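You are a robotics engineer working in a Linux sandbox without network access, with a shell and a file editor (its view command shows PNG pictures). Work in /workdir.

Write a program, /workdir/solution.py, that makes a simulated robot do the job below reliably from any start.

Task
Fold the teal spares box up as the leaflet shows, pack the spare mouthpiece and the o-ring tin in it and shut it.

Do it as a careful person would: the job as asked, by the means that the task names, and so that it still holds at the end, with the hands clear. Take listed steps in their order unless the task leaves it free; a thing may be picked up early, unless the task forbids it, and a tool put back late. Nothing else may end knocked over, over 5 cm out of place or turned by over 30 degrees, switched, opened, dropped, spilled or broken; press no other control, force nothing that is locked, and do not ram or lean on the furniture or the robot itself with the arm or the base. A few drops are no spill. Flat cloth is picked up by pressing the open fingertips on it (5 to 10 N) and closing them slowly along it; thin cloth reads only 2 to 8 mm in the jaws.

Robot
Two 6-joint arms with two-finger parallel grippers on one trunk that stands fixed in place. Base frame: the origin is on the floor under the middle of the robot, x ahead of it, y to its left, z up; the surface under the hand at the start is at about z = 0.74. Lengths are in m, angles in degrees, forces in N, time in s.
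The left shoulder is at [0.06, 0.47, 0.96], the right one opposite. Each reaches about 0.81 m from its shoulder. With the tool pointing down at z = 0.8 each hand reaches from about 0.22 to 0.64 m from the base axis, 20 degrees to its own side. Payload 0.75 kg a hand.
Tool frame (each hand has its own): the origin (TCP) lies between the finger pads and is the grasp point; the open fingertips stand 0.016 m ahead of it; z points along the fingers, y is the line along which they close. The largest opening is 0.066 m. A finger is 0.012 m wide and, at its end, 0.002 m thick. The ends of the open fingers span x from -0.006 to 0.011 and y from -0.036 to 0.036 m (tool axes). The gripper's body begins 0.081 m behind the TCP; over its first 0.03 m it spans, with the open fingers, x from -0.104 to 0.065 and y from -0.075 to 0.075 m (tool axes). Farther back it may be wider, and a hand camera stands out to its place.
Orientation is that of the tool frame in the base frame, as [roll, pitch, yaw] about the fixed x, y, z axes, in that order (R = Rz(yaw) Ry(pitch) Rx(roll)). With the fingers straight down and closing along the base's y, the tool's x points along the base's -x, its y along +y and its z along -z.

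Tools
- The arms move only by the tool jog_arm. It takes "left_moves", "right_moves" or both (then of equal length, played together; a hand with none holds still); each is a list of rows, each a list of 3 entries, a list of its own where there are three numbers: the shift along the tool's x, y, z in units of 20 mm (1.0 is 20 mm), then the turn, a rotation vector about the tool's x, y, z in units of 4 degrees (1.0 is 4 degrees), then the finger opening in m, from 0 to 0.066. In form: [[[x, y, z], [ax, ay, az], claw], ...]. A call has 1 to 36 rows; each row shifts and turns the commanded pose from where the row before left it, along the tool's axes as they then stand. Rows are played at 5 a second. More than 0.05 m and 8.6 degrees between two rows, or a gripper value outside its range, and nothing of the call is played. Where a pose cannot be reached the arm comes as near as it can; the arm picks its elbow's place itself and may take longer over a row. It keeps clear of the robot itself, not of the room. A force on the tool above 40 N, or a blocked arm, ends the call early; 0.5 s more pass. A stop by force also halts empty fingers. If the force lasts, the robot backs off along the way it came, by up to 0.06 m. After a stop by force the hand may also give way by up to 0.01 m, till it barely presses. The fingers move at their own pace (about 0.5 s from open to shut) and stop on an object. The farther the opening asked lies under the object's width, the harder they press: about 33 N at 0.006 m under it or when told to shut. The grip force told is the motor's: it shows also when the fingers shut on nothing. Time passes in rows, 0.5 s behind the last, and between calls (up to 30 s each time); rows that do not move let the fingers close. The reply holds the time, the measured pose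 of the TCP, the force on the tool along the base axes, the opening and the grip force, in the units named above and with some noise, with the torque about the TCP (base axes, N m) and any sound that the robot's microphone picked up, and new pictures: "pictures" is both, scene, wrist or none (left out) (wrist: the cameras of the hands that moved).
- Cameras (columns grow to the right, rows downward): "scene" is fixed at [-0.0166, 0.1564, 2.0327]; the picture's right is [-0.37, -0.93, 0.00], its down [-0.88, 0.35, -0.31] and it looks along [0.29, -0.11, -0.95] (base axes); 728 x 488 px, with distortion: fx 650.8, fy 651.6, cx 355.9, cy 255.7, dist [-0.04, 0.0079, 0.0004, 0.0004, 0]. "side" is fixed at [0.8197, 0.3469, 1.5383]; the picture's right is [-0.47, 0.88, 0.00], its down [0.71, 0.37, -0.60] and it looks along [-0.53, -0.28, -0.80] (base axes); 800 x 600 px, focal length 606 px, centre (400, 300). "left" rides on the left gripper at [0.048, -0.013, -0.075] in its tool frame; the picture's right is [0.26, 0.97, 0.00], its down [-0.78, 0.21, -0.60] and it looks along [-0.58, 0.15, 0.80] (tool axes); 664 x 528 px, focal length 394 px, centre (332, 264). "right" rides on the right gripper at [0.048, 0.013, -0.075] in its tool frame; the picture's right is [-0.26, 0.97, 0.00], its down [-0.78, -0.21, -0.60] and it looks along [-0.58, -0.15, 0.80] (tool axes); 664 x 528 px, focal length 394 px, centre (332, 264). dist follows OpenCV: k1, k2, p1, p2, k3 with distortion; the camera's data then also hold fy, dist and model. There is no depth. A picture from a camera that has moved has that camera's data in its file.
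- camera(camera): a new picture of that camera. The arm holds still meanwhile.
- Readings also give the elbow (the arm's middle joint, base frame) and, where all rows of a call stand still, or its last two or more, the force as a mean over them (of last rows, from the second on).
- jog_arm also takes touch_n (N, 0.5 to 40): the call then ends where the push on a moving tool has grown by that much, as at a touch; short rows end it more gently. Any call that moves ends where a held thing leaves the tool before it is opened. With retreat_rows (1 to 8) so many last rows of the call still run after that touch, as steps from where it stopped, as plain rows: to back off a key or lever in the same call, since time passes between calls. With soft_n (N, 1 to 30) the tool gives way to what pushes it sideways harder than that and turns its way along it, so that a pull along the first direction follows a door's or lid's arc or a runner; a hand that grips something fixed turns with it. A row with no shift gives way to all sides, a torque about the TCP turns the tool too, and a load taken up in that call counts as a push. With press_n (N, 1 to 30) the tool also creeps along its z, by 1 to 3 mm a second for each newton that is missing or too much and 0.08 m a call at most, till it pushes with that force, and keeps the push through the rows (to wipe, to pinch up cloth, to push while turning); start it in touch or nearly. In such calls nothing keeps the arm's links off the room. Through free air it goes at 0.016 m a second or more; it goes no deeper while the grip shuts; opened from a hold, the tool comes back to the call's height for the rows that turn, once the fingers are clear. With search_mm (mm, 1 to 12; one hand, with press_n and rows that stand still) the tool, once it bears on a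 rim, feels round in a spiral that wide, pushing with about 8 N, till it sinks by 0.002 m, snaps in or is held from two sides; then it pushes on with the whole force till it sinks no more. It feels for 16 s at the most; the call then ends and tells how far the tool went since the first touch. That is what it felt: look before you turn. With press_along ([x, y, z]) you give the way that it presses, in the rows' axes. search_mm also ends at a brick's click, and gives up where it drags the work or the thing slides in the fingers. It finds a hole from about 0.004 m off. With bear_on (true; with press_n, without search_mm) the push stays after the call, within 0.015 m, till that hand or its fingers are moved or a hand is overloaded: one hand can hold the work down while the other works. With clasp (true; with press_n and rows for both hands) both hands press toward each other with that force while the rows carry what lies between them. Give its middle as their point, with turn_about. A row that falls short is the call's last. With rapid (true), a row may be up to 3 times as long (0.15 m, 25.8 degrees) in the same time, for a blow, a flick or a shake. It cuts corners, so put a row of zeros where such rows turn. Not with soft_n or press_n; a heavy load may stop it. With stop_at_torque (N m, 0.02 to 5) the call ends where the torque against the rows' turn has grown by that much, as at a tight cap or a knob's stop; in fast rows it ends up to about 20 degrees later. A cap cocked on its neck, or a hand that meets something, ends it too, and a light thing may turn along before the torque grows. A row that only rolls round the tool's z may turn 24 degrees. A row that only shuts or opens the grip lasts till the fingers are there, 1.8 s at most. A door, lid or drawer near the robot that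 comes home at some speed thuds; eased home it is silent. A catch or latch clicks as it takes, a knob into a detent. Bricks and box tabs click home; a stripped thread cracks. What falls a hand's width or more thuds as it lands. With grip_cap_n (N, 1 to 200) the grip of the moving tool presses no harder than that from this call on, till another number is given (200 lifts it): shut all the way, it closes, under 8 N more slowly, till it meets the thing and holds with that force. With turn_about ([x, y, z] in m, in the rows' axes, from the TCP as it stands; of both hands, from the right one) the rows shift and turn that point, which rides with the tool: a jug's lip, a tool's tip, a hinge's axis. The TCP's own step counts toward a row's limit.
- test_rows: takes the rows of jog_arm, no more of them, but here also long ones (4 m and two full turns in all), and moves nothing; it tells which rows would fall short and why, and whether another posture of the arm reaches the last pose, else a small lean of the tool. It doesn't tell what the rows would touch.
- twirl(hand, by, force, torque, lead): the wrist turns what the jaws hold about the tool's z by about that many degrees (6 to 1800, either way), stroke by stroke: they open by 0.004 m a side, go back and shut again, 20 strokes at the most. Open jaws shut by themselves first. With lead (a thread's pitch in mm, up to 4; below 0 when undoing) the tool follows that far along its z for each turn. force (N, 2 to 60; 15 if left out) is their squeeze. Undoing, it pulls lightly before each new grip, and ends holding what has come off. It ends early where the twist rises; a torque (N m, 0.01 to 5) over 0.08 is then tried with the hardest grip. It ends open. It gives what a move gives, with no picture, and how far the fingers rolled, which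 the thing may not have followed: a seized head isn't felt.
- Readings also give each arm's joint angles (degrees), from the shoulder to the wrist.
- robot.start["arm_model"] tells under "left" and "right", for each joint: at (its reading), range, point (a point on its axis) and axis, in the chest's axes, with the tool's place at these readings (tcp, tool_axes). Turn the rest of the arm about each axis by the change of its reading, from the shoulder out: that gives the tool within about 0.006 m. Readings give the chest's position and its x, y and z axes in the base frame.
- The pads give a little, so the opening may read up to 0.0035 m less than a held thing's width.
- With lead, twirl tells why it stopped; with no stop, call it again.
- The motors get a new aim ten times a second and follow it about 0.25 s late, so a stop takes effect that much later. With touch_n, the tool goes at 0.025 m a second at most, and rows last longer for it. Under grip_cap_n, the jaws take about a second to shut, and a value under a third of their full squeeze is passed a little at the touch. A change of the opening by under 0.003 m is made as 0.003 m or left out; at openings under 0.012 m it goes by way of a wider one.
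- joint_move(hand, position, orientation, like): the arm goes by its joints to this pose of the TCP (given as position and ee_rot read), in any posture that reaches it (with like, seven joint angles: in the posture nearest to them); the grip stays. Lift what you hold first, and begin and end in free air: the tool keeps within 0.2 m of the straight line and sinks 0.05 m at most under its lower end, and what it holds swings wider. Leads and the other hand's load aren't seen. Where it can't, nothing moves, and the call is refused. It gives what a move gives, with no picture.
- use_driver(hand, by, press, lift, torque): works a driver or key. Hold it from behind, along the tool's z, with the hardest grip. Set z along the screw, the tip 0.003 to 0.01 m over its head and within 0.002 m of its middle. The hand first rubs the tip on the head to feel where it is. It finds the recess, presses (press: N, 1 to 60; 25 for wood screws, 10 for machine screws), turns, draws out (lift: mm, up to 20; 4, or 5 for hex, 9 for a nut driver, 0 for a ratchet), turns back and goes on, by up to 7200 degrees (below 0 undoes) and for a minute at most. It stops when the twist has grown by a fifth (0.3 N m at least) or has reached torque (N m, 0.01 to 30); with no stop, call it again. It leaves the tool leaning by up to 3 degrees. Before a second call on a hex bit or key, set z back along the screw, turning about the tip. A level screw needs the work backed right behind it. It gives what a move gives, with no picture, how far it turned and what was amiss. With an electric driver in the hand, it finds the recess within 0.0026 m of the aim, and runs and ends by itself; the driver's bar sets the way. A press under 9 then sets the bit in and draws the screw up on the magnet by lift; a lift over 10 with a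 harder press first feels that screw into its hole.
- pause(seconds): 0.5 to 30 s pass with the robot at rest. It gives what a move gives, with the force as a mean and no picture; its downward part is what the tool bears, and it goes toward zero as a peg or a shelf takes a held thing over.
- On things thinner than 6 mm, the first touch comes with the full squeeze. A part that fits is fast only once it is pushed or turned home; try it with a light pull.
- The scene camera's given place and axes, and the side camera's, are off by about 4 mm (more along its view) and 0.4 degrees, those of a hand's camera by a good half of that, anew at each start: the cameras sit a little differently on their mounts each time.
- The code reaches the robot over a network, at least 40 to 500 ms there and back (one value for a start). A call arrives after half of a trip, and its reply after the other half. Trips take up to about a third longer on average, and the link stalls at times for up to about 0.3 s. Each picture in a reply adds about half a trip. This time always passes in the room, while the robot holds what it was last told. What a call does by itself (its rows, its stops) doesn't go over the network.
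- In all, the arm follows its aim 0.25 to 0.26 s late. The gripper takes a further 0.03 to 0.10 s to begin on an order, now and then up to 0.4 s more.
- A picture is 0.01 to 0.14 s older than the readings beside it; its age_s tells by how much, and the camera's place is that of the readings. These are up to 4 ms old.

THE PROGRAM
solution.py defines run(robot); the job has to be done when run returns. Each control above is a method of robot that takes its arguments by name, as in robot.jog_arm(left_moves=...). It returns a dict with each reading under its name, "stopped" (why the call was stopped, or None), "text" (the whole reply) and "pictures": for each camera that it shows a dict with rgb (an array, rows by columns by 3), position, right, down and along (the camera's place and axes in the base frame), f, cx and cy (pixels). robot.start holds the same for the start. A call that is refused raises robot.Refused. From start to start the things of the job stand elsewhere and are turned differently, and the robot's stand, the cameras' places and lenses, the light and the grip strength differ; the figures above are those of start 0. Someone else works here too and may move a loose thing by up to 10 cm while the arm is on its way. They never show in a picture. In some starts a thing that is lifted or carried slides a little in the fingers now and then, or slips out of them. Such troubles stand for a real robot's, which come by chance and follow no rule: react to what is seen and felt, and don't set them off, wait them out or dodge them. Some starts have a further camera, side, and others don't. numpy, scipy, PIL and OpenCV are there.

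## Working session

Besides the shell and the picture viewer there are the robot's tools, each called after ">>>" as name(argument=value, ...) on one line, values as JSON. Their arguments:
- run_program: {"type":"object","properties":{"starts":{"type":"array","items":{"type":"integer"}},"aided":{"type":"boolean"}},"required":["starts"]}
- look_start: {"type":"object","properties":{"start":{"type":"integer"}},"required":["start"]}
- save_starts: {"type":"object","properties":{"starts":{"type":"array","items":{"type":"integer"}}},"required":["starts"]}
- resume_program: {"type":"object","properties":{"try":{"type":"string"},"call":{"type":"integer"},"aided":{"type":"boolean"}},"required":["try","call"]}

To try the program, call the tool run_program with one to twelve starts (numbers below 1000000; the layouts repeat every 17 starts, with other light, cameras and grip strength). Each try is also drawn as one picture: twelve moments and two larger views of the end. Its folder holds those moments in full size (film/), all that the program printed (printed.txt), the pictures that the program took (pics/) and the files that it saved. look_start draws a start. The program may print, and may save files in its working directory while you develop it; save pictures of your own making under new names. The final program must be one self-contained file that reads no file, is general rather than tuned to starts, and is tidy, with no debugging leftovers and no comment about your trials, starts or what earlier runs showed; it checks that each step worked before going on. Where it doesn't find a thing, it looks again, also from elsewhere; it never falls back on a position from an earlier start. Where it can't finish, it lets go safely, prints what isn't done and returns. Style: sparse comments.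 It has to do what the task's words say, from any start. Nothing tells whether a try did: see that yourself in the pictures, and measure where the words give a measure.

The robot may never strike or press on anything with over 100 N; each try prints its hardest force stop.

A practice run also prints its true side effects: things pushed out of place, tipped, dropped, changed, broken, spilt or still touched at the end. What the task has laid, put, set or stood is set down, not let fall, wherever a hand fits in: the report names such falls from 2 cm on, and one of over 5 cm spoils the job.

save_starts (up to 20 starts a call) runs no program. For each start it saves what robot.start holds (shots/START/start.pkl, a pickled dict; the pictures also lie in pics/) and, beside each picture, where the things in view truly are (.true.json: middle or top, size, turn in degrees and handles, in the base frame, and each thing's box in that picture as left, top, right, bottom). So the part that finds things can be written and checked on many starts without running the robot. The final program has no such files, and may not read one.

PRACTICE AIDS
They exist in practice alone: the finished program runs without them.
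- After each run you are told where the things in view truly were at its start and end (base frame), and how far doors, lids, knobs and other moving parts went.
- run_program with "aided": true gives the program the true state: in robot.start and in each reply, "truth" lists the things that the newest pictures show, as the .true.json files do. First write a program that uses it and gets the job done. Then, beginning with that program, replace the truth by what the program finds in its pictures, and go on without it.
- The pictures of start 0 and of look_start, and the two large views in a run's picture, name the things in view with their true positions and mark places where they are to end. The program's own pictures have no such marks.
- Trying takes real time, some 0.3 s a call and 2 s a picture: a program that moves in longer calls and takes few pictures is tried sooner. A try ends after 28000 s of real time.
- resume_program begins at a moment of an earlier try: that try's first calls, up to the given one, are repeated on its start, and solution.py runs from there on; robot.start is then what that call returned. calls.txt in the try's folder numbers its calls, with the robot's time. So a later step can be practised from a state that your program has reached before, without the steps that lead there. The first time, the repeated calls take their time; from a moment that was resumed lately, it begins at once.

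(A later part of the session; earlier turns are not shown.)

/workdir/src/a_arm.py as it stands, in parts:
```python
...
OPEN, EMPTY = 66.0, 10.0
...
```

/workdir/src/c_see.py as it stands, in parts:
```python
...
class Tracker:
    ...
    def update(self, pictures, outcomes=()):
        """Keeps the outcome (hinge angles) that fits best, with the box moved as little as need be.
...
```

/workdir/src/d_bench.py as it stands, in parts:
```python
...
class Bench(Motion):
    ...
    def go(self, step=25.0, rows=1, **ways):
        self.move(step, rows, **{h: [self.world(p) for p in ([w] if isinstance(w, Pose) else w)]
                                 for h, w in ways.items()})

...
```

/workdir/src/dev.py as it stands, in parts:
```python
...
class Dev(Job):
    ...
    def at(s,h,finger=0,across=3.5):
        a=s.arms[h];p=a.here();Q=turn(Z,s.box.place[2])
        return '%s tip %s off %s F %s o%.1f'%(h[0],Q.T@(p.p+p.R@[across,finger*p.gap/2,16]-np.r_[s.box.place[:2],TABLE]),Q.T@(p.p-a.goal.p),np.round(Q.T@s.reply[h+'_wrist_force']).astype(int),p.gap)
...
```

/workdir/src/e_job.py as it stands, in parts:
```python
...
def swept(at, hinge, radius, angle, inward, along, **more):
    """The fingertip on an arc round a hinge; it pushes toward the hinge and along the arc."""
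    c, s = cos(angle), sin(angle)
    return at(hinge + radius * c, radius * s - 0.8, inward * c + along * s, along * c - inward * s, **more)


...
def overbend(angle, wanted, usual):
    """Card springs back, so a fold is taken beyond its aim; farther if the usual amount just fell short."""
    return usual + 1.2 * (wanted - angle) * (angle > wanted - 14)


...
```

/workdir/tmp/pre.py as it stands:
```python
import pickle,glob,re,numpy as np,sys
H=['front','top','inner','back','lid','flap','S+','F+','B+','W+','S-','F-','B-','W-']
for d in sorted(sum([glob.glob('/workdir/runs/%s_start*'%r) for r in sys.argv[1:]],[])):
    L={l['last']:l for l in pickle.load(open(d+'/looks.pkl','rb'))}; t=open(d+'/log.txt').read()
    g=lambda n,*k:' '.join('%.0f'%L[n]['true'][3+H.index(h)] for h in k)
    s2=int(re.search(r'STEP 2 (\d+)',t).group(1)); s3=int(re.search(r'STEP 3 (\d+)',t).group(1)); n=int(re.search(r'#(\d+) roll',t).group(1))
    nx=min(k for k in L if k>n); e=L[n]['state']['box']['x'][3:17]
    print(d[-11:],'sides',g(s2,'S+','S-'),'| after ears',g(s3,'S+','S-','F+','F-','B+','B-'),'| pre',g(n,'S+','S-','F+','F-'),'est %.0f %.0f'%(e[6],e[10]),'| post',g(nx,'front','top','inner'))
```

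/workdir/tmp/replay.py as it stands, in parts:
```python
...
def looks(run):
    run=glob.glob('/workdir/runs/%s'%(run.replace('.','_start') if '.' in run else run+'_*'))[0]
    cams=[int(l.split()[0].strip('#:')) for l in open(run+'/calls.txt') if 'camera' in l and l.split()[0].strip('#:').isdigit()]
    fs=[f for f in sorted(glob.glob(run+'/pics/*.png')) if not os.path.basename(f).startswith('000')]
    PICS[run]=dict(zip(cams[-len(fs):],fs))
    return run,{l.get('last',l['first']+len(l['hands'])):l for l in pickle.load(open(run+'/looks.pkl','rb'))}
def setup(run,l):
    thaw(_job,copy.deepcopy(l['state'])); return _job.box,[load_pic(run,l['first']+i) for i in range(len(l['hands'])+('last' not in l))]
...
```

```bash
cd /workdir && cat src/dev.py build.sh; ls runs | tail -20
```

```text
# ======== development only
import pickle, copy, os, sys, time
np.set_printoptions(precision=1, suppress=True, linewidth=200)
TN={'front':'front wall','top':'wall top','inner':'inner wall','back':'back wall','lid':'lid','flap':'lid flap'}
for _s,_n in(('+','right'),('-','left')):
    TN.update({'side'+_s:_n+' side','front ear'+_s:_n+' front ear','back ear'+_s:_n+' back ear','wing'+_s:_n+' lid wing'})
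SH={'front':'FW','top':'WT','inner':'IW','back':'BW','lid':'LID','flap':'FL','side+':'S+','side-':'S-','front ear+':'F+','front ear-':'F-','back ear+':'B+','back ear-':'B-','wing+':'W+','wing-':'W-'}
PIV={'front':(0,-59.6),'back':(0,59.6),'side-':(-81,0),'side+':(81,0),'lid':(0,113.7),'flap':(0,225.5),'top':(0,-113.7),'inner':(0,-118.3),'wing-':(-77.5,170.1),'wing+':(77.5,170.1)}
def things(r):
    t=r.get('truth') or []
    if isinstance(t,dict): t=t['things']
    return {x['name'].replace('teal spares box','').strip():x for x in t}
def true_shape(T,old):
    s=np.array(old,float)
    for i,h in enumerate(HINGES):
        if TN[h] in T: s[3+i]=T[TN[h]]['now']
    if '' in T: s[2]=T['']['yaw'] if abs(T['']['yaw']-s[2])>2 else s[2]
    N=list(PANELS); free=[0,1,2]+[3+HINGES.index(h) for h in('back','lid','front','top') if TN[h] not in T]; s0=s.copy()
    def res(z):
        q=s0.copy(); q[free]=z; R,t=placements(q); o=[(z-s0[free])*.02]
        for h,p in PIV.items():
            if TN[h] in T: k=N.index(h); o.append((R[k]@np.r_[p,0]+t[k]-1000*np.array(T[TN[h]]['pivot']))*[1,1,.5])
        if '' in T: o+=[q[:2]-1000*np.array(T['']['centre'][:2]),[(q[2]-T['']['yaw'])*.8]]
        return np.concatenate(o)
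    s[free]=least_squares(res,s[free]).x
    return s
LOG=open('log.txt','w')
def log(*a): print(*a,file=LOG,flush=True)
_print=print
def say(*a): _print(*a); log(*a)
class Count:
    def __init__(s,robot,n=0): s._r=robot; s.n=n; s.start=robot.start; s.Refused=robot.Refused; s.T={}; s.pics=0; s.last=robot.start
    def __getattr__(s,k):
        if k.startswith('_'): raise AttributeError(k)
        f=getattr(s._r,k)
        def g(**kw):
            s.n+=1
            if k=='joint_move': log('   #%d JOINT_MOVE'%s.n,kw['hand'],(np.array(s.last[kw['hand']+'_joint angles'])-kw['like']))
            try: r=s.last=f(**kw)
            except s.Refused as e: log('   #%d REFUSED'%s.n,str(e)[:200]); s.n-=1; raise
            if k=='camera': s.T.update(things(r)); s.pics+=1
            else:
                for l in r['text'].split('\n'):
                    if not l.startswith(('time_s','left_','right_','chest','left joints','right joints','stop')): log('   #%d TEXT'%s.n,l[:200])
                if r.get('stopped'): log('   #%d STOP'%s.n,r['stopped'][:90])
            return r
        return g
_fit=Tracker.fit
def fit(s,pictures):
    r=_fit(s,pictures); s.counts=getattr(s,'counts',[])+['%d/%d'%(r.agree.sum(),r.disagree.sum())]; return r
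Tracker.fit=fit
def freeze(j):
    return copy.deepcopy(dict(arms={h:{k:tuple(v) if isinstance(v,Pose) else v for k,v in a.__dict__.items()} for h,a in j.arms.items()},box={k:v for k,v in j.box.__dict__.items() if k!='arms'},
        job={k:v for k,v in j.__dict__.items() if k not in('arms','box','robot','reply','snaps','looks','steps')}))
def thaw(j,d):
    j.__dict__.update(d['job']); j.__dict__.pop('latched',0); j.box.__dict__.update(d['box'])
    for h,a in j.arms.items():
        a.__dict__.update(d['arms'][h]); a.goal=Pose(*a.goal); a.read=Pose(*a.read); a.error=j.box.x[j.box.errors[h]]
class Dev(Job):
    def look(s,*hands,outcomes=(),**kw):
        s.robot.T={}; s.box.counts=[]; pre=dict(state=freeze(s),hands=hands,outcomes=outcomes,first=s.robot.n+1); ok='FAIL '
        try: super().look(*hands,outcomes=outcomes,**kw); ok=''
        finally:
            x,sd=s.box.x[:SHAPE],np.sqrt(np.diag(s.box.cov))[:SHAPE]; old=s.__dict__.get('shown',np.zeros(SHAPE))
            t=true_shape(s.robot.T,x) if s.robot.T else x.copy(); e=x-t
            txt='[%.0f %.0f %.1f]'%tuple(t[:3])+(' e(%.1f %.1f %.1f)'%tuple(e[:3]) if s.robot.T else '')
            for i,h in enumerate(HINGES,3):
                if abs(t[i]-old[i])>=1.5 or abs(e[i])>=2 or sd[i]>2.5: txt+=' %s%.0f'%(SH[h],t[i])+('(%+.0f)'%e[i] if abs(e[i])>=1 else '')+('~%.0f'%sd[i] if sd[i]>2.5 else ''); old[i]=t[i]
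            s.shown=old; fr=sys._getframe(1)
            while fr.f_code.co_name in('check','approach','get_ready','look_round'): fr=fr.f_back
            log('#%d %s%s %s'%(s.robot.n,ok,'>' if fr.f_code.co_name=='until' else fr.f_code.co_name,''.join(h[0] for h in hands)),txt,'n%d'%len(s.box.counts),max(s.box.counts or ['0/0'],key=lambda c:eval(c.replace('/','-'))))
            pre['true']=t; pre['last']=s.robot.n; s.looks.append(pre); pickle.dump(s.looks,open('looks.pkl','wb'))
    def spot(s,item,camera,near=None):
        s.robot.T={}; r=super().spot(item,camera,near); t=s.robot.T.get({'tin':'o-ring tin','mouthpiece':'spare mouthpiece'}[item])
        log('#%d spot'%s.robot.n,item,camera,r,'' if t is None or r is None else 'e%s'%(r-np.r_[1000*np.array(t['centre'][:2]),t['yaw']+90 if item!='tin' else 0]),'' if r is not None or t is None else 'MISSED %s'%t['centre'])
        return r
    def until(s,what,done,act,outcomes=(),tries=3):
        n=[0]
        def act2():
            n[0]+=1
            try: return act()
            except Failed as e: log('#%d FAILED'%s.robot.n,what,e); raise
        try: super().until(what,done,act2,outcomes,tries)
        finally:
            if n[0]>1: s.retries.append('%s x%d'%(what,n[0]))
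        if n[0]: s.mark(what)
    def mark(s,what):
        s.snaps[s.robot.n]=freeze(s); pickle.dump(s.snaps,open('snaps.pkl','wb')); log('MARK',what,s.robot.n)
    def at(s,h,finger=0,across=3.5):
        a=s.arms[h];p=a.here();Q=turn(Z,s.box.place[2])
        return '%s tip %s off %s F %s o%.1f'%(h[0],Q.T@(p.p+p.R@[across,finger*p.gap/2,16]-np.r_[s.box.place[:2],TABLE]),Q.T@(p.p-a.goal.p),np.round(Q.T@s.reply[h+'_wrist_force']).astype(int),p.gap)
_run=run
def run(robot):
    global Job
    c=Count(robot,RES[1] if RES else 0); t0=time.time()
    if RES: c.start=pickle.load(open('/workdir/shots/0/start.pkl','rb'))
    j=Dev(c); j.snaps={}; j.looks=[]; j.retries=[]; j.stage=0
    if RES:
        sn=pickle.load(open('/workdir/runs/%s/snaps.pkl'%RES[0],'rb')); thaw(j,sn[RES[1]]); j.snaps={k:v for k,v in sn.items() if k<=RES[1]}
    steps=j.steps()
    def wrap(i,f):
        def g(): f(); j.stage=i+1; j.mark('STEP %d'%i)
        return g
    j.steps=lambda:[(w,wrap(i,f)) for i,(w,f) in enumerate(steps) if j.stage<=i<=UPTO]
    Job=lambda robot:j
    _run(c); say('retries:',j.retries,'calls',c.n,'pics',c.pics,'real %.0fs cpu %.0fs'%(time.time()-t0,time.process_time()),time.strftime('%H:%M:%S',time.gmtime(t0)))
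# build.sh final | dev [run call [upto]]
cd /workdir; cat src/a_arm.py src/b_box.py src/c_see.py src/d_bench.py src/e_job.py > solution.py
if [ "$1" = dev ]; then cat src/dev.py >> solution.py
  if [ -n "$2" ] && [ "$2" != - ]; then echo "RES=('$(basename runs/$(echo $2 | sed 's/\./_start/'))',$3)" >> solution.py; else echo "RES=None" >> solution.py; fi
  echo "UPTO=${4:-99}" >> solution.py; [ -f src/extra.py ] && cat src/extra.py >> solution.py
fi; python3 -m py_compile solution.py
065_start1
066_start16
066_start19
066_start21
066_start23
066_start25
066_start8
067_start16
067_start19
067_start21
067_start23
067_start25
067_start8
068_start21
069_start16
069_start19
069_start21
069_start23
069_start25
069_start8
```

```bash
cd /workdir && cut -c1-220 runs/069_start25/log.txt | tail -70; ls runs/069_start25 runs/069_start25/pics | head -100
```

```text
MARK STEP 2 145
#149 FAIL stage s [379 -15 20.9] e(1.8 2.3 0.0) n6 62/41
#149 FAILED slide the blank into reach the box was not recognised
#161 > lrs [379 -15 20.8] e(1.9 2.3 0.0) n5 407/57
#165 FAIL stage s [379 -15 20.9] e(1.8 2.4 0.0) n6 61/39
#165 FAILED slide the blank into reach the box was not recognised
#177 > lrs [379 -15 20.8] e(2.0 2.3 0.0) n5 415/57
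#181 FAIL stage s [379 -15 20.9] e(1.9 2.4 0.0) n6 62/41
#181 FAILED slide the blank into reach the box was not recognised
#193 > lrs [379 -15 20.8] e(2.0 2.3 0.0) n5 409/58
#197 FAIL stage s [379 -15 20.9] e(1.9 2.4 0.0) n6 61/40
#197 FAILED slide the blank into reach the box was not recognised
#209 > lrs [379 -15 20.8] e(2.0 2.2 0.0) n5 405/59
#213 FAIL stage s [379 -15 20.9] e(1.9 2.3 0.0) n6 61/41
#213 FAILED slide the blank into reach the box was not recognised
#225 > lrs [379 -15 20.8] e(2.1 2.3 0.0) n5 414/57
#225 FAILED fold an ear could not slide the blank into reach
#237 > lrs [379 -15 20.8] e(2.0 2.3 0.0) n7 404/59
#241 FAIL stage s [379 -15 20.9] e(1.9 2.4 0.0) n6 61/41
#241 FAILED slide the blank into reach the box was not recognised
#253 > lrs [379 -15 20.8] e(2.0 2.3 0.1) n5 404/57
#257 FAIL stage s [379 -15 20.9] e(1.9 2.4 0.0) n6 61/40
#257 FAILED slide the blank into reach the box was not recognised
#269 > lrs [379 -15 20.8] e(2.1 2.3 0.0) n5 417/58
#273 FAIL stage s [379 -15 20.9] e(2.0 2.4 0.0) n6 62/41
#273 FAILED slide the blank into reach the box was not recognised
#285 > lrs [379 -15 20.8] e(2.1 2.3 0.0) n5 411/58
#289 FAIL stage s [379 -15 20.9] e(2.0 2.4 0.0) n6 62/41
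#289 FAILED slide the blank into reach the box was not recognised
#301 > lrs [379 -15 20.8] e(2.1 2.3 0.0) n5 414/56
#305 FAIL stage s [379 -15 20.9] e(2.0 2.4 0.0) n6 64/40
#305 FAILED slide the blank into reach the box was not recognised
#317 > lrs [379 -15 20.8] e(2.1 2.2 0.0) n5 410/56
#317 FAILED fold an ear could not slide the blank into reach
#329 > lrs [379 -15 20.8] e(2.0 2.3 0.0) n7 413/58
#333 FAIL stage s [379 -15 20.9] e(1.9 2.3 0.0) n6 62/40
#333 FAILED slide the blank into reach the box was not recognised
#345 > lrs [379 -15 20.8] e(2.0 2.2 0.1) n5 411/60
#349 FAIL stage s [379 -15 20.9] e(1.9 2.3 0.0) n6 62/39
#349 FAILED slide the blank into reach the box was not recognised
#361 > lrs [379 -15 20.8] e(1.9 2.3 0.1) n5 412/58
#365 FAIL stage s [379 -15 20.9] e(1.8 2.3 0.1) n6 62/39
#365 FAILED slide the blank into reach the box was not recognised
#377 > lrs [379 -15 20.8] e(2.0 2.3 0.1) n5 412/57
#381 FAIL stage s [379 -15 20.9] e(1.9 2.4 0.0) n6 64/40
#381 FAILED slide the blank into reach the box was not recognised
#393 > lrs [379 -15 20.8] e(2.1 2.3 0.1) n5 415/57
#397 FAIL stage s [379 -15 20.9] e(2.0 2.4 0.0) n6 61/39
#397 FAILED slide the blank into reach the box was not recognised
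#409 > lrs [379 -15 20.8] e(2.1 2.2 0.1) n5 413/56
#409 FAILED fold an ear could not slide the blank into reach
#421 > lrs [379 -15 20.8] e(2.0 2.3 0.1) n7 404/57
#425 FAIL stage s [379 -15 20.9] e(1.9 2.4 0.0) n6 61/39
#425 FAILED slide the blank into reach the box was not recognised
#437 > lrs [379 -15 20.8] e(2.0 2.3 0.1) n5 413/56
#441 FAIL stage s [379 -15 20.9] e(1.9 2.4 0.0) n6 62/41
#441 FAILED slide the blank into reach the box was not recognised
#453 > lrs [379 -15 20.8] e(2.0 2.3 0.1) n5 412/58
#457 FAIL stage s [379 -15 20.9] e(1.9 2.4 0.1) n6 62/41
#457 FAILED slide the blank into reach the box was not recognised
#469 > lrs [379 -15 20.8] e(2.0 2.2 0.1) n5 411/57
#473 FAIL stage s [379 -15 20.9] e(1.9 2.3 0.0) n6 62/40
#473 FAILED slide the blank into reach the box was not recognised
#485 > lrs [379 -15 20.8] e(1.9 2.3 0.1) n5 410/58
#489 FAIL stage s [379 -15 20.9] e(1.8 2.4 0.1) n6 62/41
#489 FAILED slide the blank into reach the box was not recognised
#501 > lrs [379 -15 20.8] e(2.0 2.3 0.1) n5 410/60
#501 FAILED fold an ear could not slide the blank into reach
#513 > lrs [379 -15 20.8] e(2.0 2.3 0.1) n7 408/56
retries: ['slide the blank into reach x5', 'slide the blank into reach x5', 'slide the blank into reach x5', 'slide the blank into reach x5', 'fold an ear x4'] calls 520 pics 138 real 972s cpu 111s 09:32:09
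runs/069_start25:
calls.txt
film
film.png
log.txt
looks.pkl
pics
printed.txt
snaps.pkl
solution.py

runs/069_start25/pics:
000_left.json
000_left.png
000_right.json
000_right.png
000_scene.json
000_scene.png
000_side.json
000_side.png
006_left.json
006_left.png
007_right.json
007_right.png
008_scene.json
008_scene.png
009_scene.json
009_scene.png
010_scene.json
010_scene.png
015_left.json
015_left.png
018_left.json
018_left.png
021_left.json
021_left.png
025_right.json
025_right.png
028_right.json
028_right.png
031_right.json
031_right.png
034_scene.json
034_scene.png
035_scene.json
035_scene.png
039_right.json
039_right.png
041_right.json
041_right.png
056_right.json
056_right.png
057_right.json
057_right.png
058_scene.json
058_scene.png
063_scene.json
063_scene.png
072_left.json
072_left.png
073_right.json
073_right.png
074_scene.json
074_scene.png
079_left.json
079_left.png
082_left.json
082_left.png
085_left.json
085_left.png
087_left.json
087_left.png
090_left.json
090_left.png
094_right.json
094_right.png
097_right.json
097_right.png
099_right.json
099_right.png
102_right.json
102_right.png
104_right.json
104_right.png
111_left.json
111_left.png
121_left.json
121_left.png
122_scene.json
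122_scene.png
126_left.json
126_left.png
137_left.json
137_left.png
138_right.json
138_right.png
139_scene.json
139_scene.png
143_right.json
143_right.png
```

```bash
cd /workdir && for s in 8 16 19 21 23 25; do echo == $s; grep -c JOINT_MOVE runs/069_start$s/log.txt; grep -E "FAIL|REFUSED|STOP|retries" runs/069_start$s/log.txt | cut -c1-220 | head -20; done; python3 tmp/pre.py 069
```

```text
== 8
3
   #125 REFUSED row 1 steps farther than a row can; nothing moved
#124 FAILED fold a side wall row 1 steps farther than a row can; nothing moved
retries: ['fold a side wall x2', 'slide the blank into reach x3', 'latch the front wall x2', 'raise the back wall x2', 'fold a wing x2'] calls 535 pics 139 real 1540s cpu 79s 09:32:08
== 16
3
retries: ['slide the blank into reach x2', 'latch the front wall x2'] calls 471 pics 123 real 1368s cpu 59s 09:32:04
== 19
3
retries: ['latch the front wall x2', 'fold a wing x2'] calls 489 pics 124 real 1500s cpu 68s 09:32:03
== 21
2
retries: ['slide the blank into reach x2', 'latch the front wall x2'] calls 468 pics 122 real 1277s cpu 63s 09:32:33
== 23
2
retries: ['slide the blank into reach x2', 'latch the front wall x2'] calls 465 pics 122 real 1425s cpu 74s 09:32:32
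== 25
2
#149 FAIL stage s [379 -15 20.9] e(1.8 2.3 0.0) n6 62/41
#149 FAILED slide the blank into reach the box was not recognised
#165 FAIL stage s [379 -15 20.9] e(1.8 2.4 0.0) n6 61/39
#165 FAILED slide the blank into reach the box was not recognised
#181 FAIL stage s [379 -15 20.9] e(1.9 2.4 0.0) n6 62/41
#181 FAILED slide the blank into reach the box was not recognised
#197 FAIL stage s [379 -15 20.9] e(1.9 2.4 0.0) n6 61/40
#197 FAILED slide the blank into reach the box was not recognised
#213 FAIL stage s [379 -15 20.9] e(1.9 2.3 0.0) n6 61/41
#213 FAILED slide the blank into reach the box was not recognised
#225 FAILED fold an ear could not slide the blank into reach
#241 FAIL stage s [379 -15 20.9] e(1.9 2.4 0.0) n6 61/41
#241 FAILED slide the blank into reach the box was not recognised
#257 FAIL stage s [379 -15 20.9] e(1.9 2.4 0.0) n6 61/40
#257 FAILED slide the blank into reach the box was not recognised
#273 FAIL stage s [379 -15 20.9] e(2.0 2.4 0.0) n6 62/41
#273 FAILED slide the blank into reach the box was not recognised
#289 FAIL stage s [379 -15 20.9] e(2.0 2.4 0.0) n6 62/41
#289 FAILED slide the blank into reach the box was not recognised
#305 FAIL stage s [379 -15 20.9] e(2.0 2.4 0.0) n6 64/40
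069_start16 sides 89 89 | after ears 91 90 88 88 89 88 | pre 89 90 88 88 est 90 90 | post 90 85 94
069_start19 sides 90 90 | after ears 91 91 89 89 89 88 | pre 89 90 89 89 est 90 91 | post 90 88 92
069_start21 sides 88 90 | after ears 90 90 89 88 88 88 | pre 88 90 89 88 est 89 90 | post 90 87 92
069_start23 sides 89 90 | after ears 90 91 88 88 88 87 | pre 89 90 88 88 est 89 91 | post 90 87 92Traceback (most recent call last):
  File "/workdir/tmp/pre.py", line 6, in <module>
    s2=int(re.search(r'STEP 2 (\d+)',t).group(1)); s3=int(re.search(r'STEP 3 (\d+)',t).group(1)); n=int(re.search(r'#(\d+) roll',t).group(1))
                                                          ^^^^^^^^^^^^^^^^^^^^^^^^^^^^^^^^^^
AttributeError: 'NoneType' object has no attribute 'group'
```

```bash
cd /workdir && cat tmp/replay.py; python3 tmp/replay.py 069.25 149; sed -n 1,40p runs/069_start8/log.txt | cut -c1-200 | tail -22; sed -n 120,128p runs/069_start8/calls.txt | cut -c1-300
```

```text
# replay.py run call [draw]: refits a look offline; draws the edges for the true shape (or each outcome)
import sys,os,pickle,glob,json,numpy as np
os.chdir('/workdir/tmp')
for n in('a_arm','b_box','c_see','d_bench','e_job','dev'): exec(compile(open('/workdir/src/%s.py'%n).read(),n,'exec'))
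class R_:
    def __init__(s,st): s.start=st
_job=Job(R_(pickle.load(open('/workdir/shots/0/start.pkl','rb'))))
def load_pic(run,n):
    f=PICS[run][n]; d=json.load(open(f[:-4]+'.json')); d['rgb']=cv2.imread(f)[:,:,::-1]; p=Picture(f[:-4].split('_')[-1],d); p.bgr=cv2.imread(f); return p
PICS={}
def looks(run):
    run=glob.glob('/workdir/runs/%s'%(run.replace('.','_start') if '.' in run else run+'_*'))[0]
    cams=[int(l.split()[0].strip('#:')) for l in open(run+'/calls.txt') if 'camera' in l and l.split()[0].strip('#:').isdigit()]
    fs=[f for f in sorted(glob.glob(run+'/pics/*.png')) if not os.path.basename(f).startswith('000')]
    PICS[run]=dict(zip(cams[-len(fs):],fs))
    return run,{l.get('last',l['first']+len(l['hands'])):l for l in pickle.load(open(run+'/looks.pkl','rb'))}
def setup(run,l):
    thaw(_job,copy.deepcopy(l['state'])); return _job.box,[load_pic(run,l['first']+i) for i in range(len(l['hands'])+('last' not in l))]
def draw(box,p,zoom=1):
    im=p.bgr.copy(); cam=box.camera(p); o,lo,px,nm,inner,sc=box.edges(p,cam,box.x[:SHAPE]); miss,found,vis=p.box_edges(px,nm,inner,np.maximum(3,1.2*sc)); miss=miss/np.maximum(1,sc/2)
    if p.name=='scene':
        c=p.project(cam,np.r_[box.x[:2]+[0,40],760]); M=np.array([[2.4,0,332-2.4*c[0]],[0,2.4,264-2.4*c[1]]]); im=cv2.warpAffine(im,M,(664,528),flags=cv2.INTER_CUBIC); px=(px-.5)@M[:,:2].T+M[:,2]+.5
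    for q,i,f,v,m in zip(px,inner>0,found,vis,miss): cv2.circle(im,(int(q[0]),int(q[1])),1,((0,255,255) if i else (0,255,0)) if f and abs(m)<1.5 else ((255,0,255) if i else (0,0,255)) if v else (255,0,0),-1)
    return im
if __name__=='__main__':
    run,L=looks(sys.argv[1]); rows=[]
    for k in sys.argv[2:]:
        l=L[int(k)]; box,pics=setup(run,l); box.counts=[]; box.update(pics,l['outcomes']); print(k,box.counts,box.x[:SHAPE]-l['true'])
        box.x[3:SHAPE]=l['true'][3:]; rows+=[draw(box,p) for p in pics]
    rows+=[rows[0]*0]*(len(rows)%2); cv2.imwrite('/workdir/tmp/a.png',np.vstack([np.hstack(rows[i:i+2]) for i in range(0,len(rows),2)]))
149 ['45/30', '61/41', '60/43'] [ 1.8  2.3  0.   0.6 -0.5  0.1 -0.1 -0.   0.   0.6 -0.7 -0.5 -0.1  0.3 -0.7 -0.5  0. ]
MARK set the tin aside 48
MARK STEP 1 48
#52 stage s [478 -2 -10.0] e(-3.8 -1.4 0.0) n1 216/3
#61 > lrs [386 -10 20.4] e(-4.6 -1.7 0.1) n1 533/7
MARK slide the blank into reach 61
#65 survey l [386 -10 20.4] e(-4.5 -1.6 0.2) n1 125/1
#67 survey l [386 -10 20.4] e(-4.0 -2.2 -0.0) n1 64/0
#69 survey l [386 -10 20.4] e(-4.6 -2.1 -0.0) n1 98/1
#71 survey l [386 -10 20.4] e(-4.7 -1.6 -0.1) n1 94/0
#73 survey l [386 -10 20.4] e(-4.0 -1.4 -0.1) n1 124/0
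#77 survey r [386 -10 20.4] e(-4.1 -1.2 -0.1) n1 163/3
#79 survey r [386 -10 20.4] e(-4.2 -1.2 -0.1) n1 60/10
#81 survey r [386 -10 20.4] e(-3.6 -1.4 -0.2) n1 125/24
#83 survey r [386 -10 20.4] e(-3.1 -2.0 -0.2) n1 128/0
#85 survey r [386 -10 20.4] e(-3.6 -1.6 -0.1) n1 164/4
#91 lift_edge l [386 -10 20.4] e(-4.5 -1.8 0.0) n1 79/7
#101 > ls [386 -9 20.5] e(-4.0 -1.9 -0.1) S+9 n2 246/10
MARK lift a side wall 101
#105 fold l [386 -9 20.5] e(-3.9 -1.8 -0.1) n1 80/9
#116 > lrs [386 -10 20.5] e(-4.3 -1.7 -0.1) S+86 F+-3 B+-3 n4 484/16
#120 fold l [386 -10 20.5] e(-4.0 -1.4 -0.2) n1 77/0
   #125 REFUSED row 1 steps farther than a row can; nothing moved
120 226.6 s camera
121 228.1 s jog_arm
122 229.6 s jog_arm
123 232.3 s jog_arm
124 242.9 s pause
125 243.9 s jog_arm
126 245.4 s jog_arm
127 246.7 s jog_arm
128 247.9 s jog_arm
```

View /workdir/tmp/a.png

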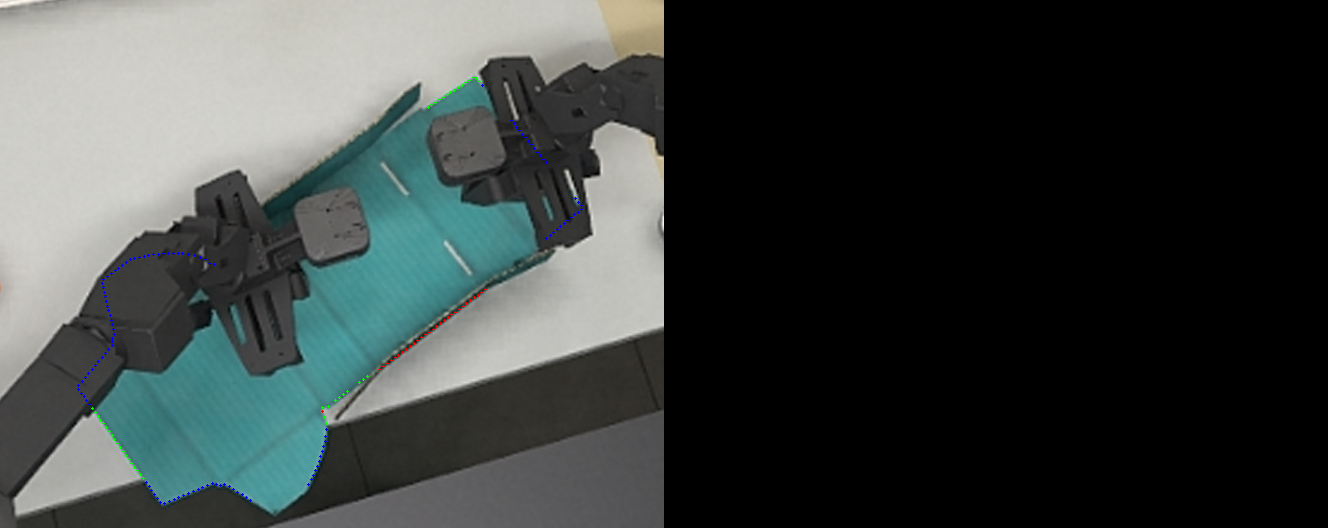

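```bash
cd /workdir && cat > tmp/r8.py <<'EOF'
import sys; sys.argv=['x']
exec(open('/workdir/tmp/replay.py').read().split("if __name__")[0])
run,L=looks('069.8'); l=L[120]; box,pics=setup(run,l); box.update(pics,l['outcomes']); j=_job
class Rb:
    class Refused(Exception): pass
    def jog_arm(s,**k):
        for h,rows in k.items():
            print(h,[ (round(20*np.linalg.norm(r[0])),round(4*np.linalg.norm(r[1]),1)) for r in rows])
        print('  q',j.arms['left'].joints,j.arms['left'].bent, j.arms['left'].slack)
        return {'text':'','stopped':None}
j.robot=Rb(); j.take=lambda r:setattr(j,'reply',r)
s=1; at=partial(side_tip,s); angle=j.box['side+']; top=min(overbend(angle,91,147),156); print(angle,top)
way=[at(115,42)]+[swept(at, 81, 42, a, 0, 2, gap=np.interp(a, [80, 110], [OPEN, 35])) for a in np.linspace(84, top, 7)]
j.go(left=way)
j.go(left=[swept(at, 81, 42, 115, 0, 0, gap=45), at(81, 42), at(105, 42), at(105, 85)])
EOF
python3 tmp/r8.py; grep -n "#12[0-9]" runs/069_start8/log.txt | cut -c1-200; grep -E "wing|W[+-]" runs/069_start8/log.txt | cut -c1-200 | tail -14;  grep -E "wing|W[+-]|flap" runs/069_start19/log.txt | cut -c1-200 | tail -24
```

```text
86.72856214540377 152.12572542551547
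left_moves [(28, np.float64(0.9)), (22, np.float64(0.2)), (24, np.float64(1.4)), (19, np.float64(0.6)), (3, np.float64(0.1)), (17, np.float64(1.4)), (7, np.float64(0.2)), (8, np.float64(0.2)), (8, np.float64(0.3)), (8, np.float64(0.3))]
  q [ 43.   38.1 100.4 -79.8  21.5  92. ] [ 0.5  0.3  0.3  0.1  0.1 -0. ] [ 1.  1.  1. -1. -1.  1.]
left_moves [(51, np.float64(3.0)), (10, np.float64(0.1)), (26, np.float64(1.1)), (35, np.float64(1.4)), (22, np.float64(0.2))]
  q [ 37.8  32.4  94.2 -57.5  30.2  71.3] [0. 0. 0. 0. 0. 0.] [-1. -1. -1.  1.  1. -1.]
39:#120 fold l [386 -10 20.5] e(-4.0 -1.4 -0.2) n1 77/0
40:   #125 REFUSED row 1 steps farther than a row can; nothing moved
41:#124 FAILED fold a side wall row 1 steps farther than a row can; nothing moved
#205 > lrs [357 -8 5.2] e(-5.8 -2.1 -0.4) BW-0(+2) LID0(-3) n5 449/65
#411 > ls [352 31 0.3] e(-4.3 -0.4 0.1) LID21(+2) W+90 W-2 n3 259/21
MARK fold a wing 411
#426 > ls [353 35 0.7] e(-3.9 -1.6 0.2) BW40 LID25(-1) FL0(+2) W-90(-88) n3 380/27
#431 fold l [355 36 0.8] e(-5.5 -2.3 0.0) LID25(-2) W-90(-88) n3 133/28
MARK fold a wing 440
#494 put_in lr [355 -8 -0.2] e(-5.3 -0.8 -0.3) W-90(+2) n3 401/116
#513 > rs [355 -8 -0.2] e(-5.3 -1.3 -0.5) W-92 n1 138/24
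#519 shut lr [355 -8 -0.2] e(-4.7 -2.2 -0.2) W-90(+2) n3 149/60
#535 > lrs [353 -8 -0.2] e(-4.9 -0.9 -0.3) BW88(+2) LID94(-6) FL86(+12)~7 W-89(+3) n4 633/90
retries: ['fold a side wall x2', 'slide the blank into reach x3', 'latch the front wall x2', 'raise the back wall x2', 'fold a wing x2'] calls 535 pics 139 real 1540s cpu 79s 09:32:08
#85 survey r [330 -12 24.4] e(3.8 -0.6 0.1) B-0~3 W-0~3 n1 139/2
#92 lift_edge l [330 -12 24.5] e(4.1 -0.6 0.0) B-0~3 W-0~3 n1 85/4
#102 > ls [331 -11 24.5] e(3.8 -0.5 0.0) S+10 B-0~3 W-0~3 n2 272/12
#106 fold l [331 -11 24.5] e(3.8 -0.4 0.1) B-0~3 W-0~3 n1 86/4
#117 > lrs [332 -10 24.4] e(3.9 -0.0 -0.0) S+90 F+-12 B+-12 B-0~3 W-0~3 n8 412/36
#121 lift_edge r [332 -10 24.5] e(3.8 -0.2 -0.0) B-0~3 W--0~3 n1 62/8
#131 > rs [332 -11 24.2] e(3.5 0.2 0.0) S-9(-2)~7 B-0~4 W--0~3 n2 138/10
#135 fold r [332 -11 24.2] e(3.4 0.1 0.0) S-9(-2)~7 B-0~4 W--0~3 n1 60/9
#146 > lrs [331 -12 24.1] e(4.4 0.3 0.1) S-90 F--13 B--13 W-0~3 n8 430/43
#150 stage s [331 -12 24.1] e(4.2 0.9 0.0) S+88(+2) W--1~3 n1 97/2
#333 > ls [345 30 -0.3] e(0.2 -0.1 0.0) BW45 LID25 B-89 W-2 n3 215/21
#347 > ls [343 30 -0.2] e(0.3 0.5 -0.6) WT91 BW45(-6) LID20(+9) FL-0(+6) W+91(-91) W-0 n10 324/58
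#352 fold l [344 31 -1.3] e(0.2 -0.5 -0.4) BW44(-6) LID20(+9) FL-0(+6) W+91(-91) n3 82/17
#361 > ls [345 31 -1.8] e(1.1 -0.6 -0.1) BW35(-3) LID22(+3) W-2 n13 288/19
MARK fold a wing 361
#366 pinch_flap l [345 31 -2.0] e(1.2 -1.0 -0.4) BW35(-2) LID22(+2) n1 156/2
#385 fold l [346 33 -3.0] e(0.7 -0.2 0.0) W-0 n1 124/13
#394 > ls [346 34 -2.6] e(1.0 -0.1 -0.2) BW43 LID27(-1) FL-4 W-90 n3 267/14
MARK fold a wing 394
#399 pinch_flap l [346 34 -2.9] e(0.8 -0.9 -0.1) n1 161/0
MARK fold the flap 410
#443 > ls [349 -8 -1.0] e(1.2 -0.6 -0.3) FL60 W+93 n3 235/50
#448 put_in lr [349 -8 -1.0] e(0.8 -0.1 -0.3) FL58(+2) W+91(+2) n3 414/99
retries: ['latch the front wall x2', 'fold a wing x2'] calls 489 pics 124 real 1500s cpu 68s 09:32:03
```

```bash
cd /workdir && python3 tmp/replay.py 069.8 426 && cp tmp/a.png tmp/b.png && python3 tmp/replay.py 069.19 347 && python3 -c "
import cv2,numpy as np
cv2.imwrite('tmp/a.png',np.vstack([cv2.imread('tmp/b.png'),cv2.imread('tmp/a.png')]))"
```

```text
426 ['380/27', '361/32', '355/38'] [ -3.9  -1.6   0.2  -0.1  -1.2   0.8   0.5  -1.3   1.7   1.2   0.4  -0.2   0.    0.5   0.4  -0.1 -87.5]
347 ['299/61', '154/155', '143/138', '324/58', '330/119', '303/48', '167/175', '288/54', '299/36', '83/258'] [  0.3   0.5  -0.6  -0.2  -0.8   0.4  -6.3   8.8   5.6   1.3   0.4   0.9 -90.6  -0.2   0.4   1.2   0. ]
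```

View /workdir/tmp/a.png

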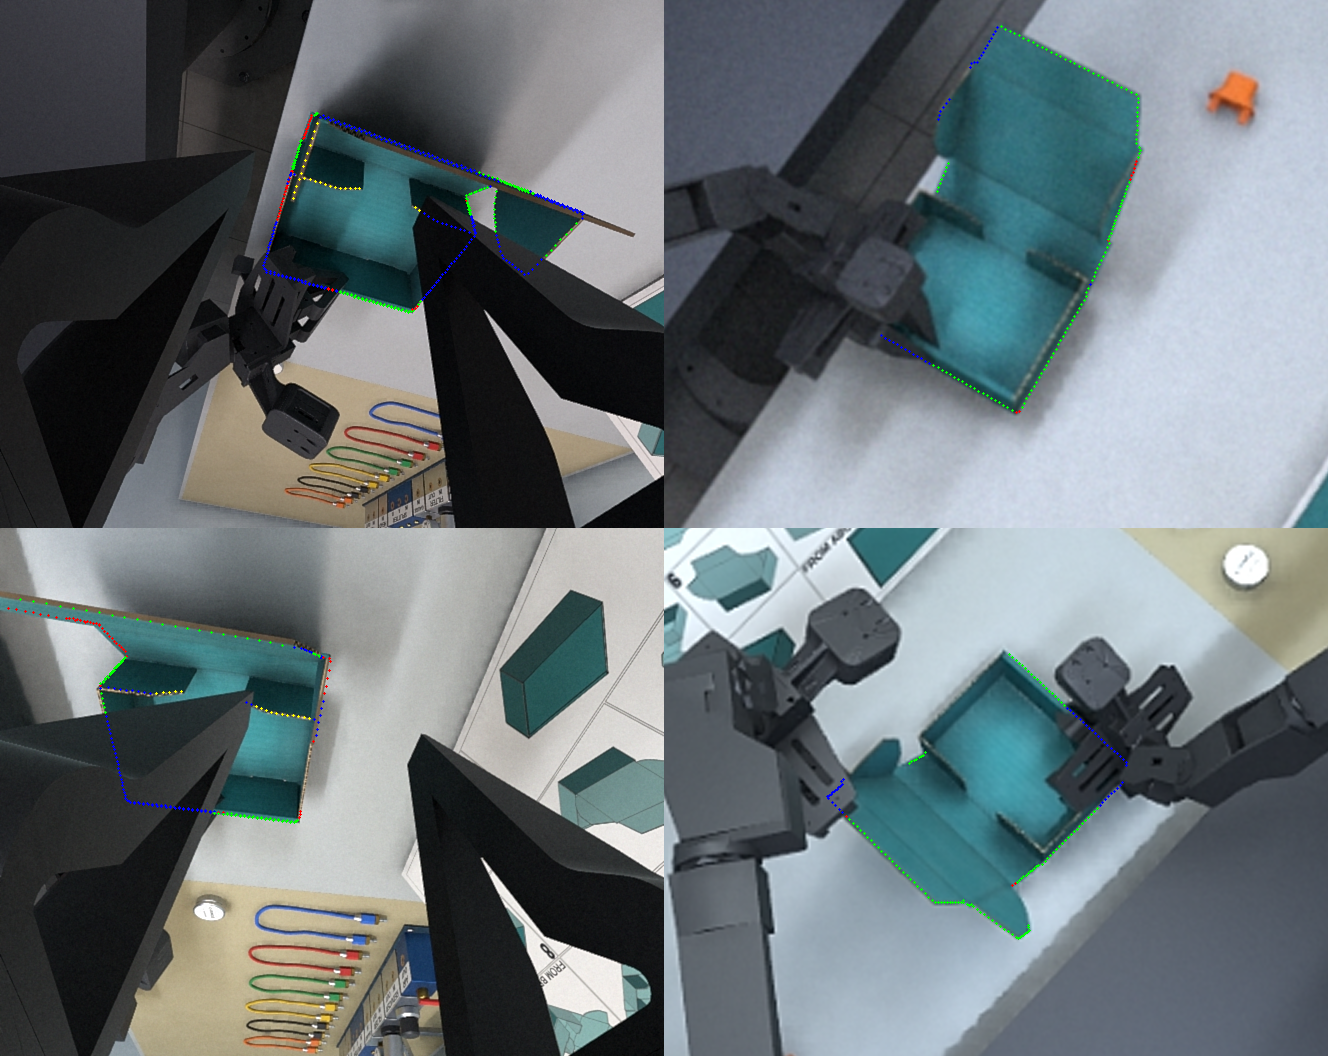

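```bash
cd /workdir && for d in runs/053_* runs/059_* runs/066_* runs/068_* runs/069_*; do echo "$(basename $d) $(grep -B1 'MARK fold a wing' $d/log.txt | grep -v MARK | grep -v '^--' | sed 's/\[.*\] e([^)]*)//' | tr '\n' '|' | cut -c1-200) $(grep -o 'fold a wing x[0-9]' $d/log.txt | tr '\n' ' ')"; done; grep -E "wing|W[+-]" runs/068_start21/log.txt | cut -c1-160 | tail
```

```text
053_start1 #357 > ls  WT92(-2) BW43(+1) LID29(-2) FL-1(+2) W+90 n3 255/5|#371 > ls  WT92(-2) IW88(+2) W-90 n3 253/29| 
053_start10 #369 > ls  WT92(-2) LID22 FL-1 W+90 n3 222/17|#383 > ls  WT92(-2) IW88(+2) FL-1(+2) W-90 n3 254/49| 
053_start11 #356 > ls  FL-1(+2) W+90 n3 258/17|#370 > ls  BW39(+2) LID25(-4) FL-1(+3) W-90 n7 257/47| 
053_start12 #359 > ls  FL-1(+1) W+90 n3 325/11|#373 > ls  WT91 BW41(+1) LID27(-2) FL-1(+3) W-90 n3 278/45| 
053_start13 #372 > ls  BW43 FL-0 W+90 W-2 n3 277/4|#386 > ls  LID28(-3) FL-8(+7) W-91 n3 263/44| 
053_start14 #400 > ls  LID24(+2) W+90 n3 243/7|#414 > ls  W-90 n3 230/25| 
053_start2 #378 > ls  BW43(+1) FL0 W+90 n3 220/6|#392 > ls  BW45 LID25(-1) FL-1(+3) W-91 n3 218/42| 
053_start9 #345 > ls  LID20(+2) FL-0 W+90 W-2 n3 340/12|#359 > ls  WT91(-1) BW41 W-90 n3 295/23| 
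059_start0 #388 > ls  FL-1(+1) W+90 n3 336/20|#402 > ls  FL-6(+5) W-90(+1) n3 269/52| 
059_start15 #380 > ls  FL0 W+90 n3 204/5|#394 > ls  BW38(+2) LID27(-4) FL-1(+4) W-91 n3 307/60| 
059_start16 #373 > ls  WT92(-2) FL-1 W+90 n3 281/5|#387 > ls  LID21(+1) FL-8(+7) W-90 n7 277/34| 
059_start3 #378 > ls  LID23 FL-1 W+90 n3 245/19|#392 > ls  WT92(-2) FL0 W-88(-3) n6 248/49| 
059_start4 #378 > ls  FL-2(+3) W+91 n3 297/18|#392 > ls  BW43(+1) LID29(-2) FL-4(+4) W-90 n3 254/45| 
059_start5 #357 > ls  LID23(+3) FL0 W+90 n3 351/12|#371 > ls  BW43 LID26 FL-7(+6) W-90 n3 260/26| 
059_start6 #380 > ls  IW90 BW43 FL0 W+90 n3 332/11|#394 > ls  BW40(+1) LID28(-2) FL-1(+2) W-90 n3 288/36| 
059_start7 #395 > ls  BW44(-3) LID17(+4) FL-0(+1) W+90 n13 209/15|#409 > ls  W-90 n9 298/66| 
059_start8  
066_start16  
066_start19  
066_start21 #435 > ls  WT93(-2) IW88(+2) BW32(+2) LID17(-2) n3 303/18| fold a wing x2 
066_start23  
066_start25  
066_start8  
068_start21  
069_start16 #362 > ls  WT92(-2) BW40(+2) LID29(-3) FL-1(+3) W+89 n3 337/19|#376 > ls  WT92(-2) LID28(-3) FL-6(+7) W-91 n3 355/50| 
069_start19 #361 > ls  BW35(-3) LID22(+3) W-2 n13 288/19|#394 > ls  BW43 LID27(-1) FL-4 W-90 n3 267/14| fold a wing x2 
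069_start21 #359 > ls  FL-1 W+91 n3 242/7|#373 > ls  BW42(+1) LID29(-3) W-90 n6 187/16| 
069_start23 #356 > ls  WT93(-3) IW87(+3) BW43 LID25(-1) FL-1 W+91 n3 323/8|#370 > ls  WT93(-3) IW87(+3) BW38(+6) LID28(-7) W-90 n3 285/34| 
069_start25  
069_start8 #411 > ls  LID21(+2) W+90 W-2 n3 259/21|#440 > ls  BW33(+2) LID23(-3) n3 339/48| fold a wing x2 
```

```bash
cd /workdir && grep -nE "W[+-]|wing" runs/066_start21/log.txt | cut -c1-180 | tail -12; cat tmp/rep3.py; cat tmp/ed.py
```

```text
63:#245 > lrs [334 -28 0.5] e(0.2 0.5 -0.2) FW-0(+3) IW0(-6) S+92 B+88(+3) B--27 n3 548/43
64:#249 stage s [334 -28 0.5] e(-0.3 0.3 -0.3) FW-0(+3) IW0(-5) S+90(+2) B+88(+3) n1 149/4
67:#263 > lrs [341 -18 -0.5] e(-1.4 -1.2 -0.2) FW-0(+4) IW0(-6) S+91 n1 585/35
69:#268 fold l [341 -18 -0.6] e(-3.6 -3.1 -0.3) FW-0(+4) IW0(-6) LID0(-2) S+90(+2) n1 67/7
70:#282 > lrs [342 -17 -0.1] e(-1.1 -0.1 -0.2) FW-0(+4) IW0(-7) S+91 B-89(+1) n3 567/37
75:#288 lift_edge r [342 -17 -0.1] e(-0.4 0.3 -0.2) FW-0(+2) IW0(-7) S+90(+1) n3 36/11
96:#421 > ls [345 25 -2.4] e(-0.6 0.1 -0.1) WT92(-2) IW88(+2) BW44(-3) LID15(+4) FL-0 W+91(-91) W-2 n7 299/21
97:#426 fold l [346 24 -3.9] e(-1.1 2.5 0.6) WT92(-2) IW88(+2) BW44(-3) LID14(+4) W+91(-91) n3 60/29
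99:MARK fold a wing 435
100:#441 fold l [347 23 -5.0] e(-0.7 1.6 -0.3) WT93(-2) IW88(+2) W+93 W-0 n3 123/28
102:#444 FAILED fold a wing out of reach
109:retries: ['slide the blank into reach x2', 'fold an ear x2', 'latch the front wall x2', 'raise the back wall x2', 'fold a wing x2'] calls 462 pics 111 real 1339s cpu 53s 08:32:
import sys
sys.argv,args=sys.argv[:1],sys.argv[1:]
exec(open('/workdir/tmp/replay.py').read().split("if __name__")[0])
for a in args:
    r,ks=a.split(':'); run,L=looks(r)
    for k in ks.split(','):
        l=L[int(k)]; box,pics=setup(run,l); box.counts=[]; box.update(pics,l['outcomes']); e=box.x[:SHAPE]-l['true']
        hs=set(h for o in l['outcomes'] for h in o); print(r,k,box.counts,e[:3],{h:'%.0f/%.0f'%(box[h],l['true'][3+HINGES.index(h)]) for h in hs},flush=True)
def sub(f,a,b,n=1):
    s=open(f).read(); assert s.count(a)>=1,(f,a); assert n==0 or s.count(a)==n,(f,a,s.count(a)); open(f,'w').write(s.replace(a,b))
def between(f,a,b,new):
    s=open(f).read(); i=s.index(a); j=s.index(b,i) if b else len(s); open(f,'w').write(s[:i]+new+s[j:])
A,B,C,D,E=['/workdir/src/%s.py'%n for n in('a_arm','b_box','c_see','d_bench','e_job')]; DEV='/workdir/src/dev.py'
```

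```bash
cd /workdir && python3 tmp/rep3.py 066.21:421 && python3 tmp/replay.py 066.21 421
```

```text
066.21 421 ['298/33', '295/49', '284/20'] [-0.6  0.4 -0. ] {'wing+': '91/91'}
421 ['298/33', '295/49', '284/20'] [-0.6  0.4 -0.  -0.  -2.4  2.  -2.7  3.8 -0.5  1.1  0.4  0.3  0.3  0.3  0.4  0.3 -0.1]
```

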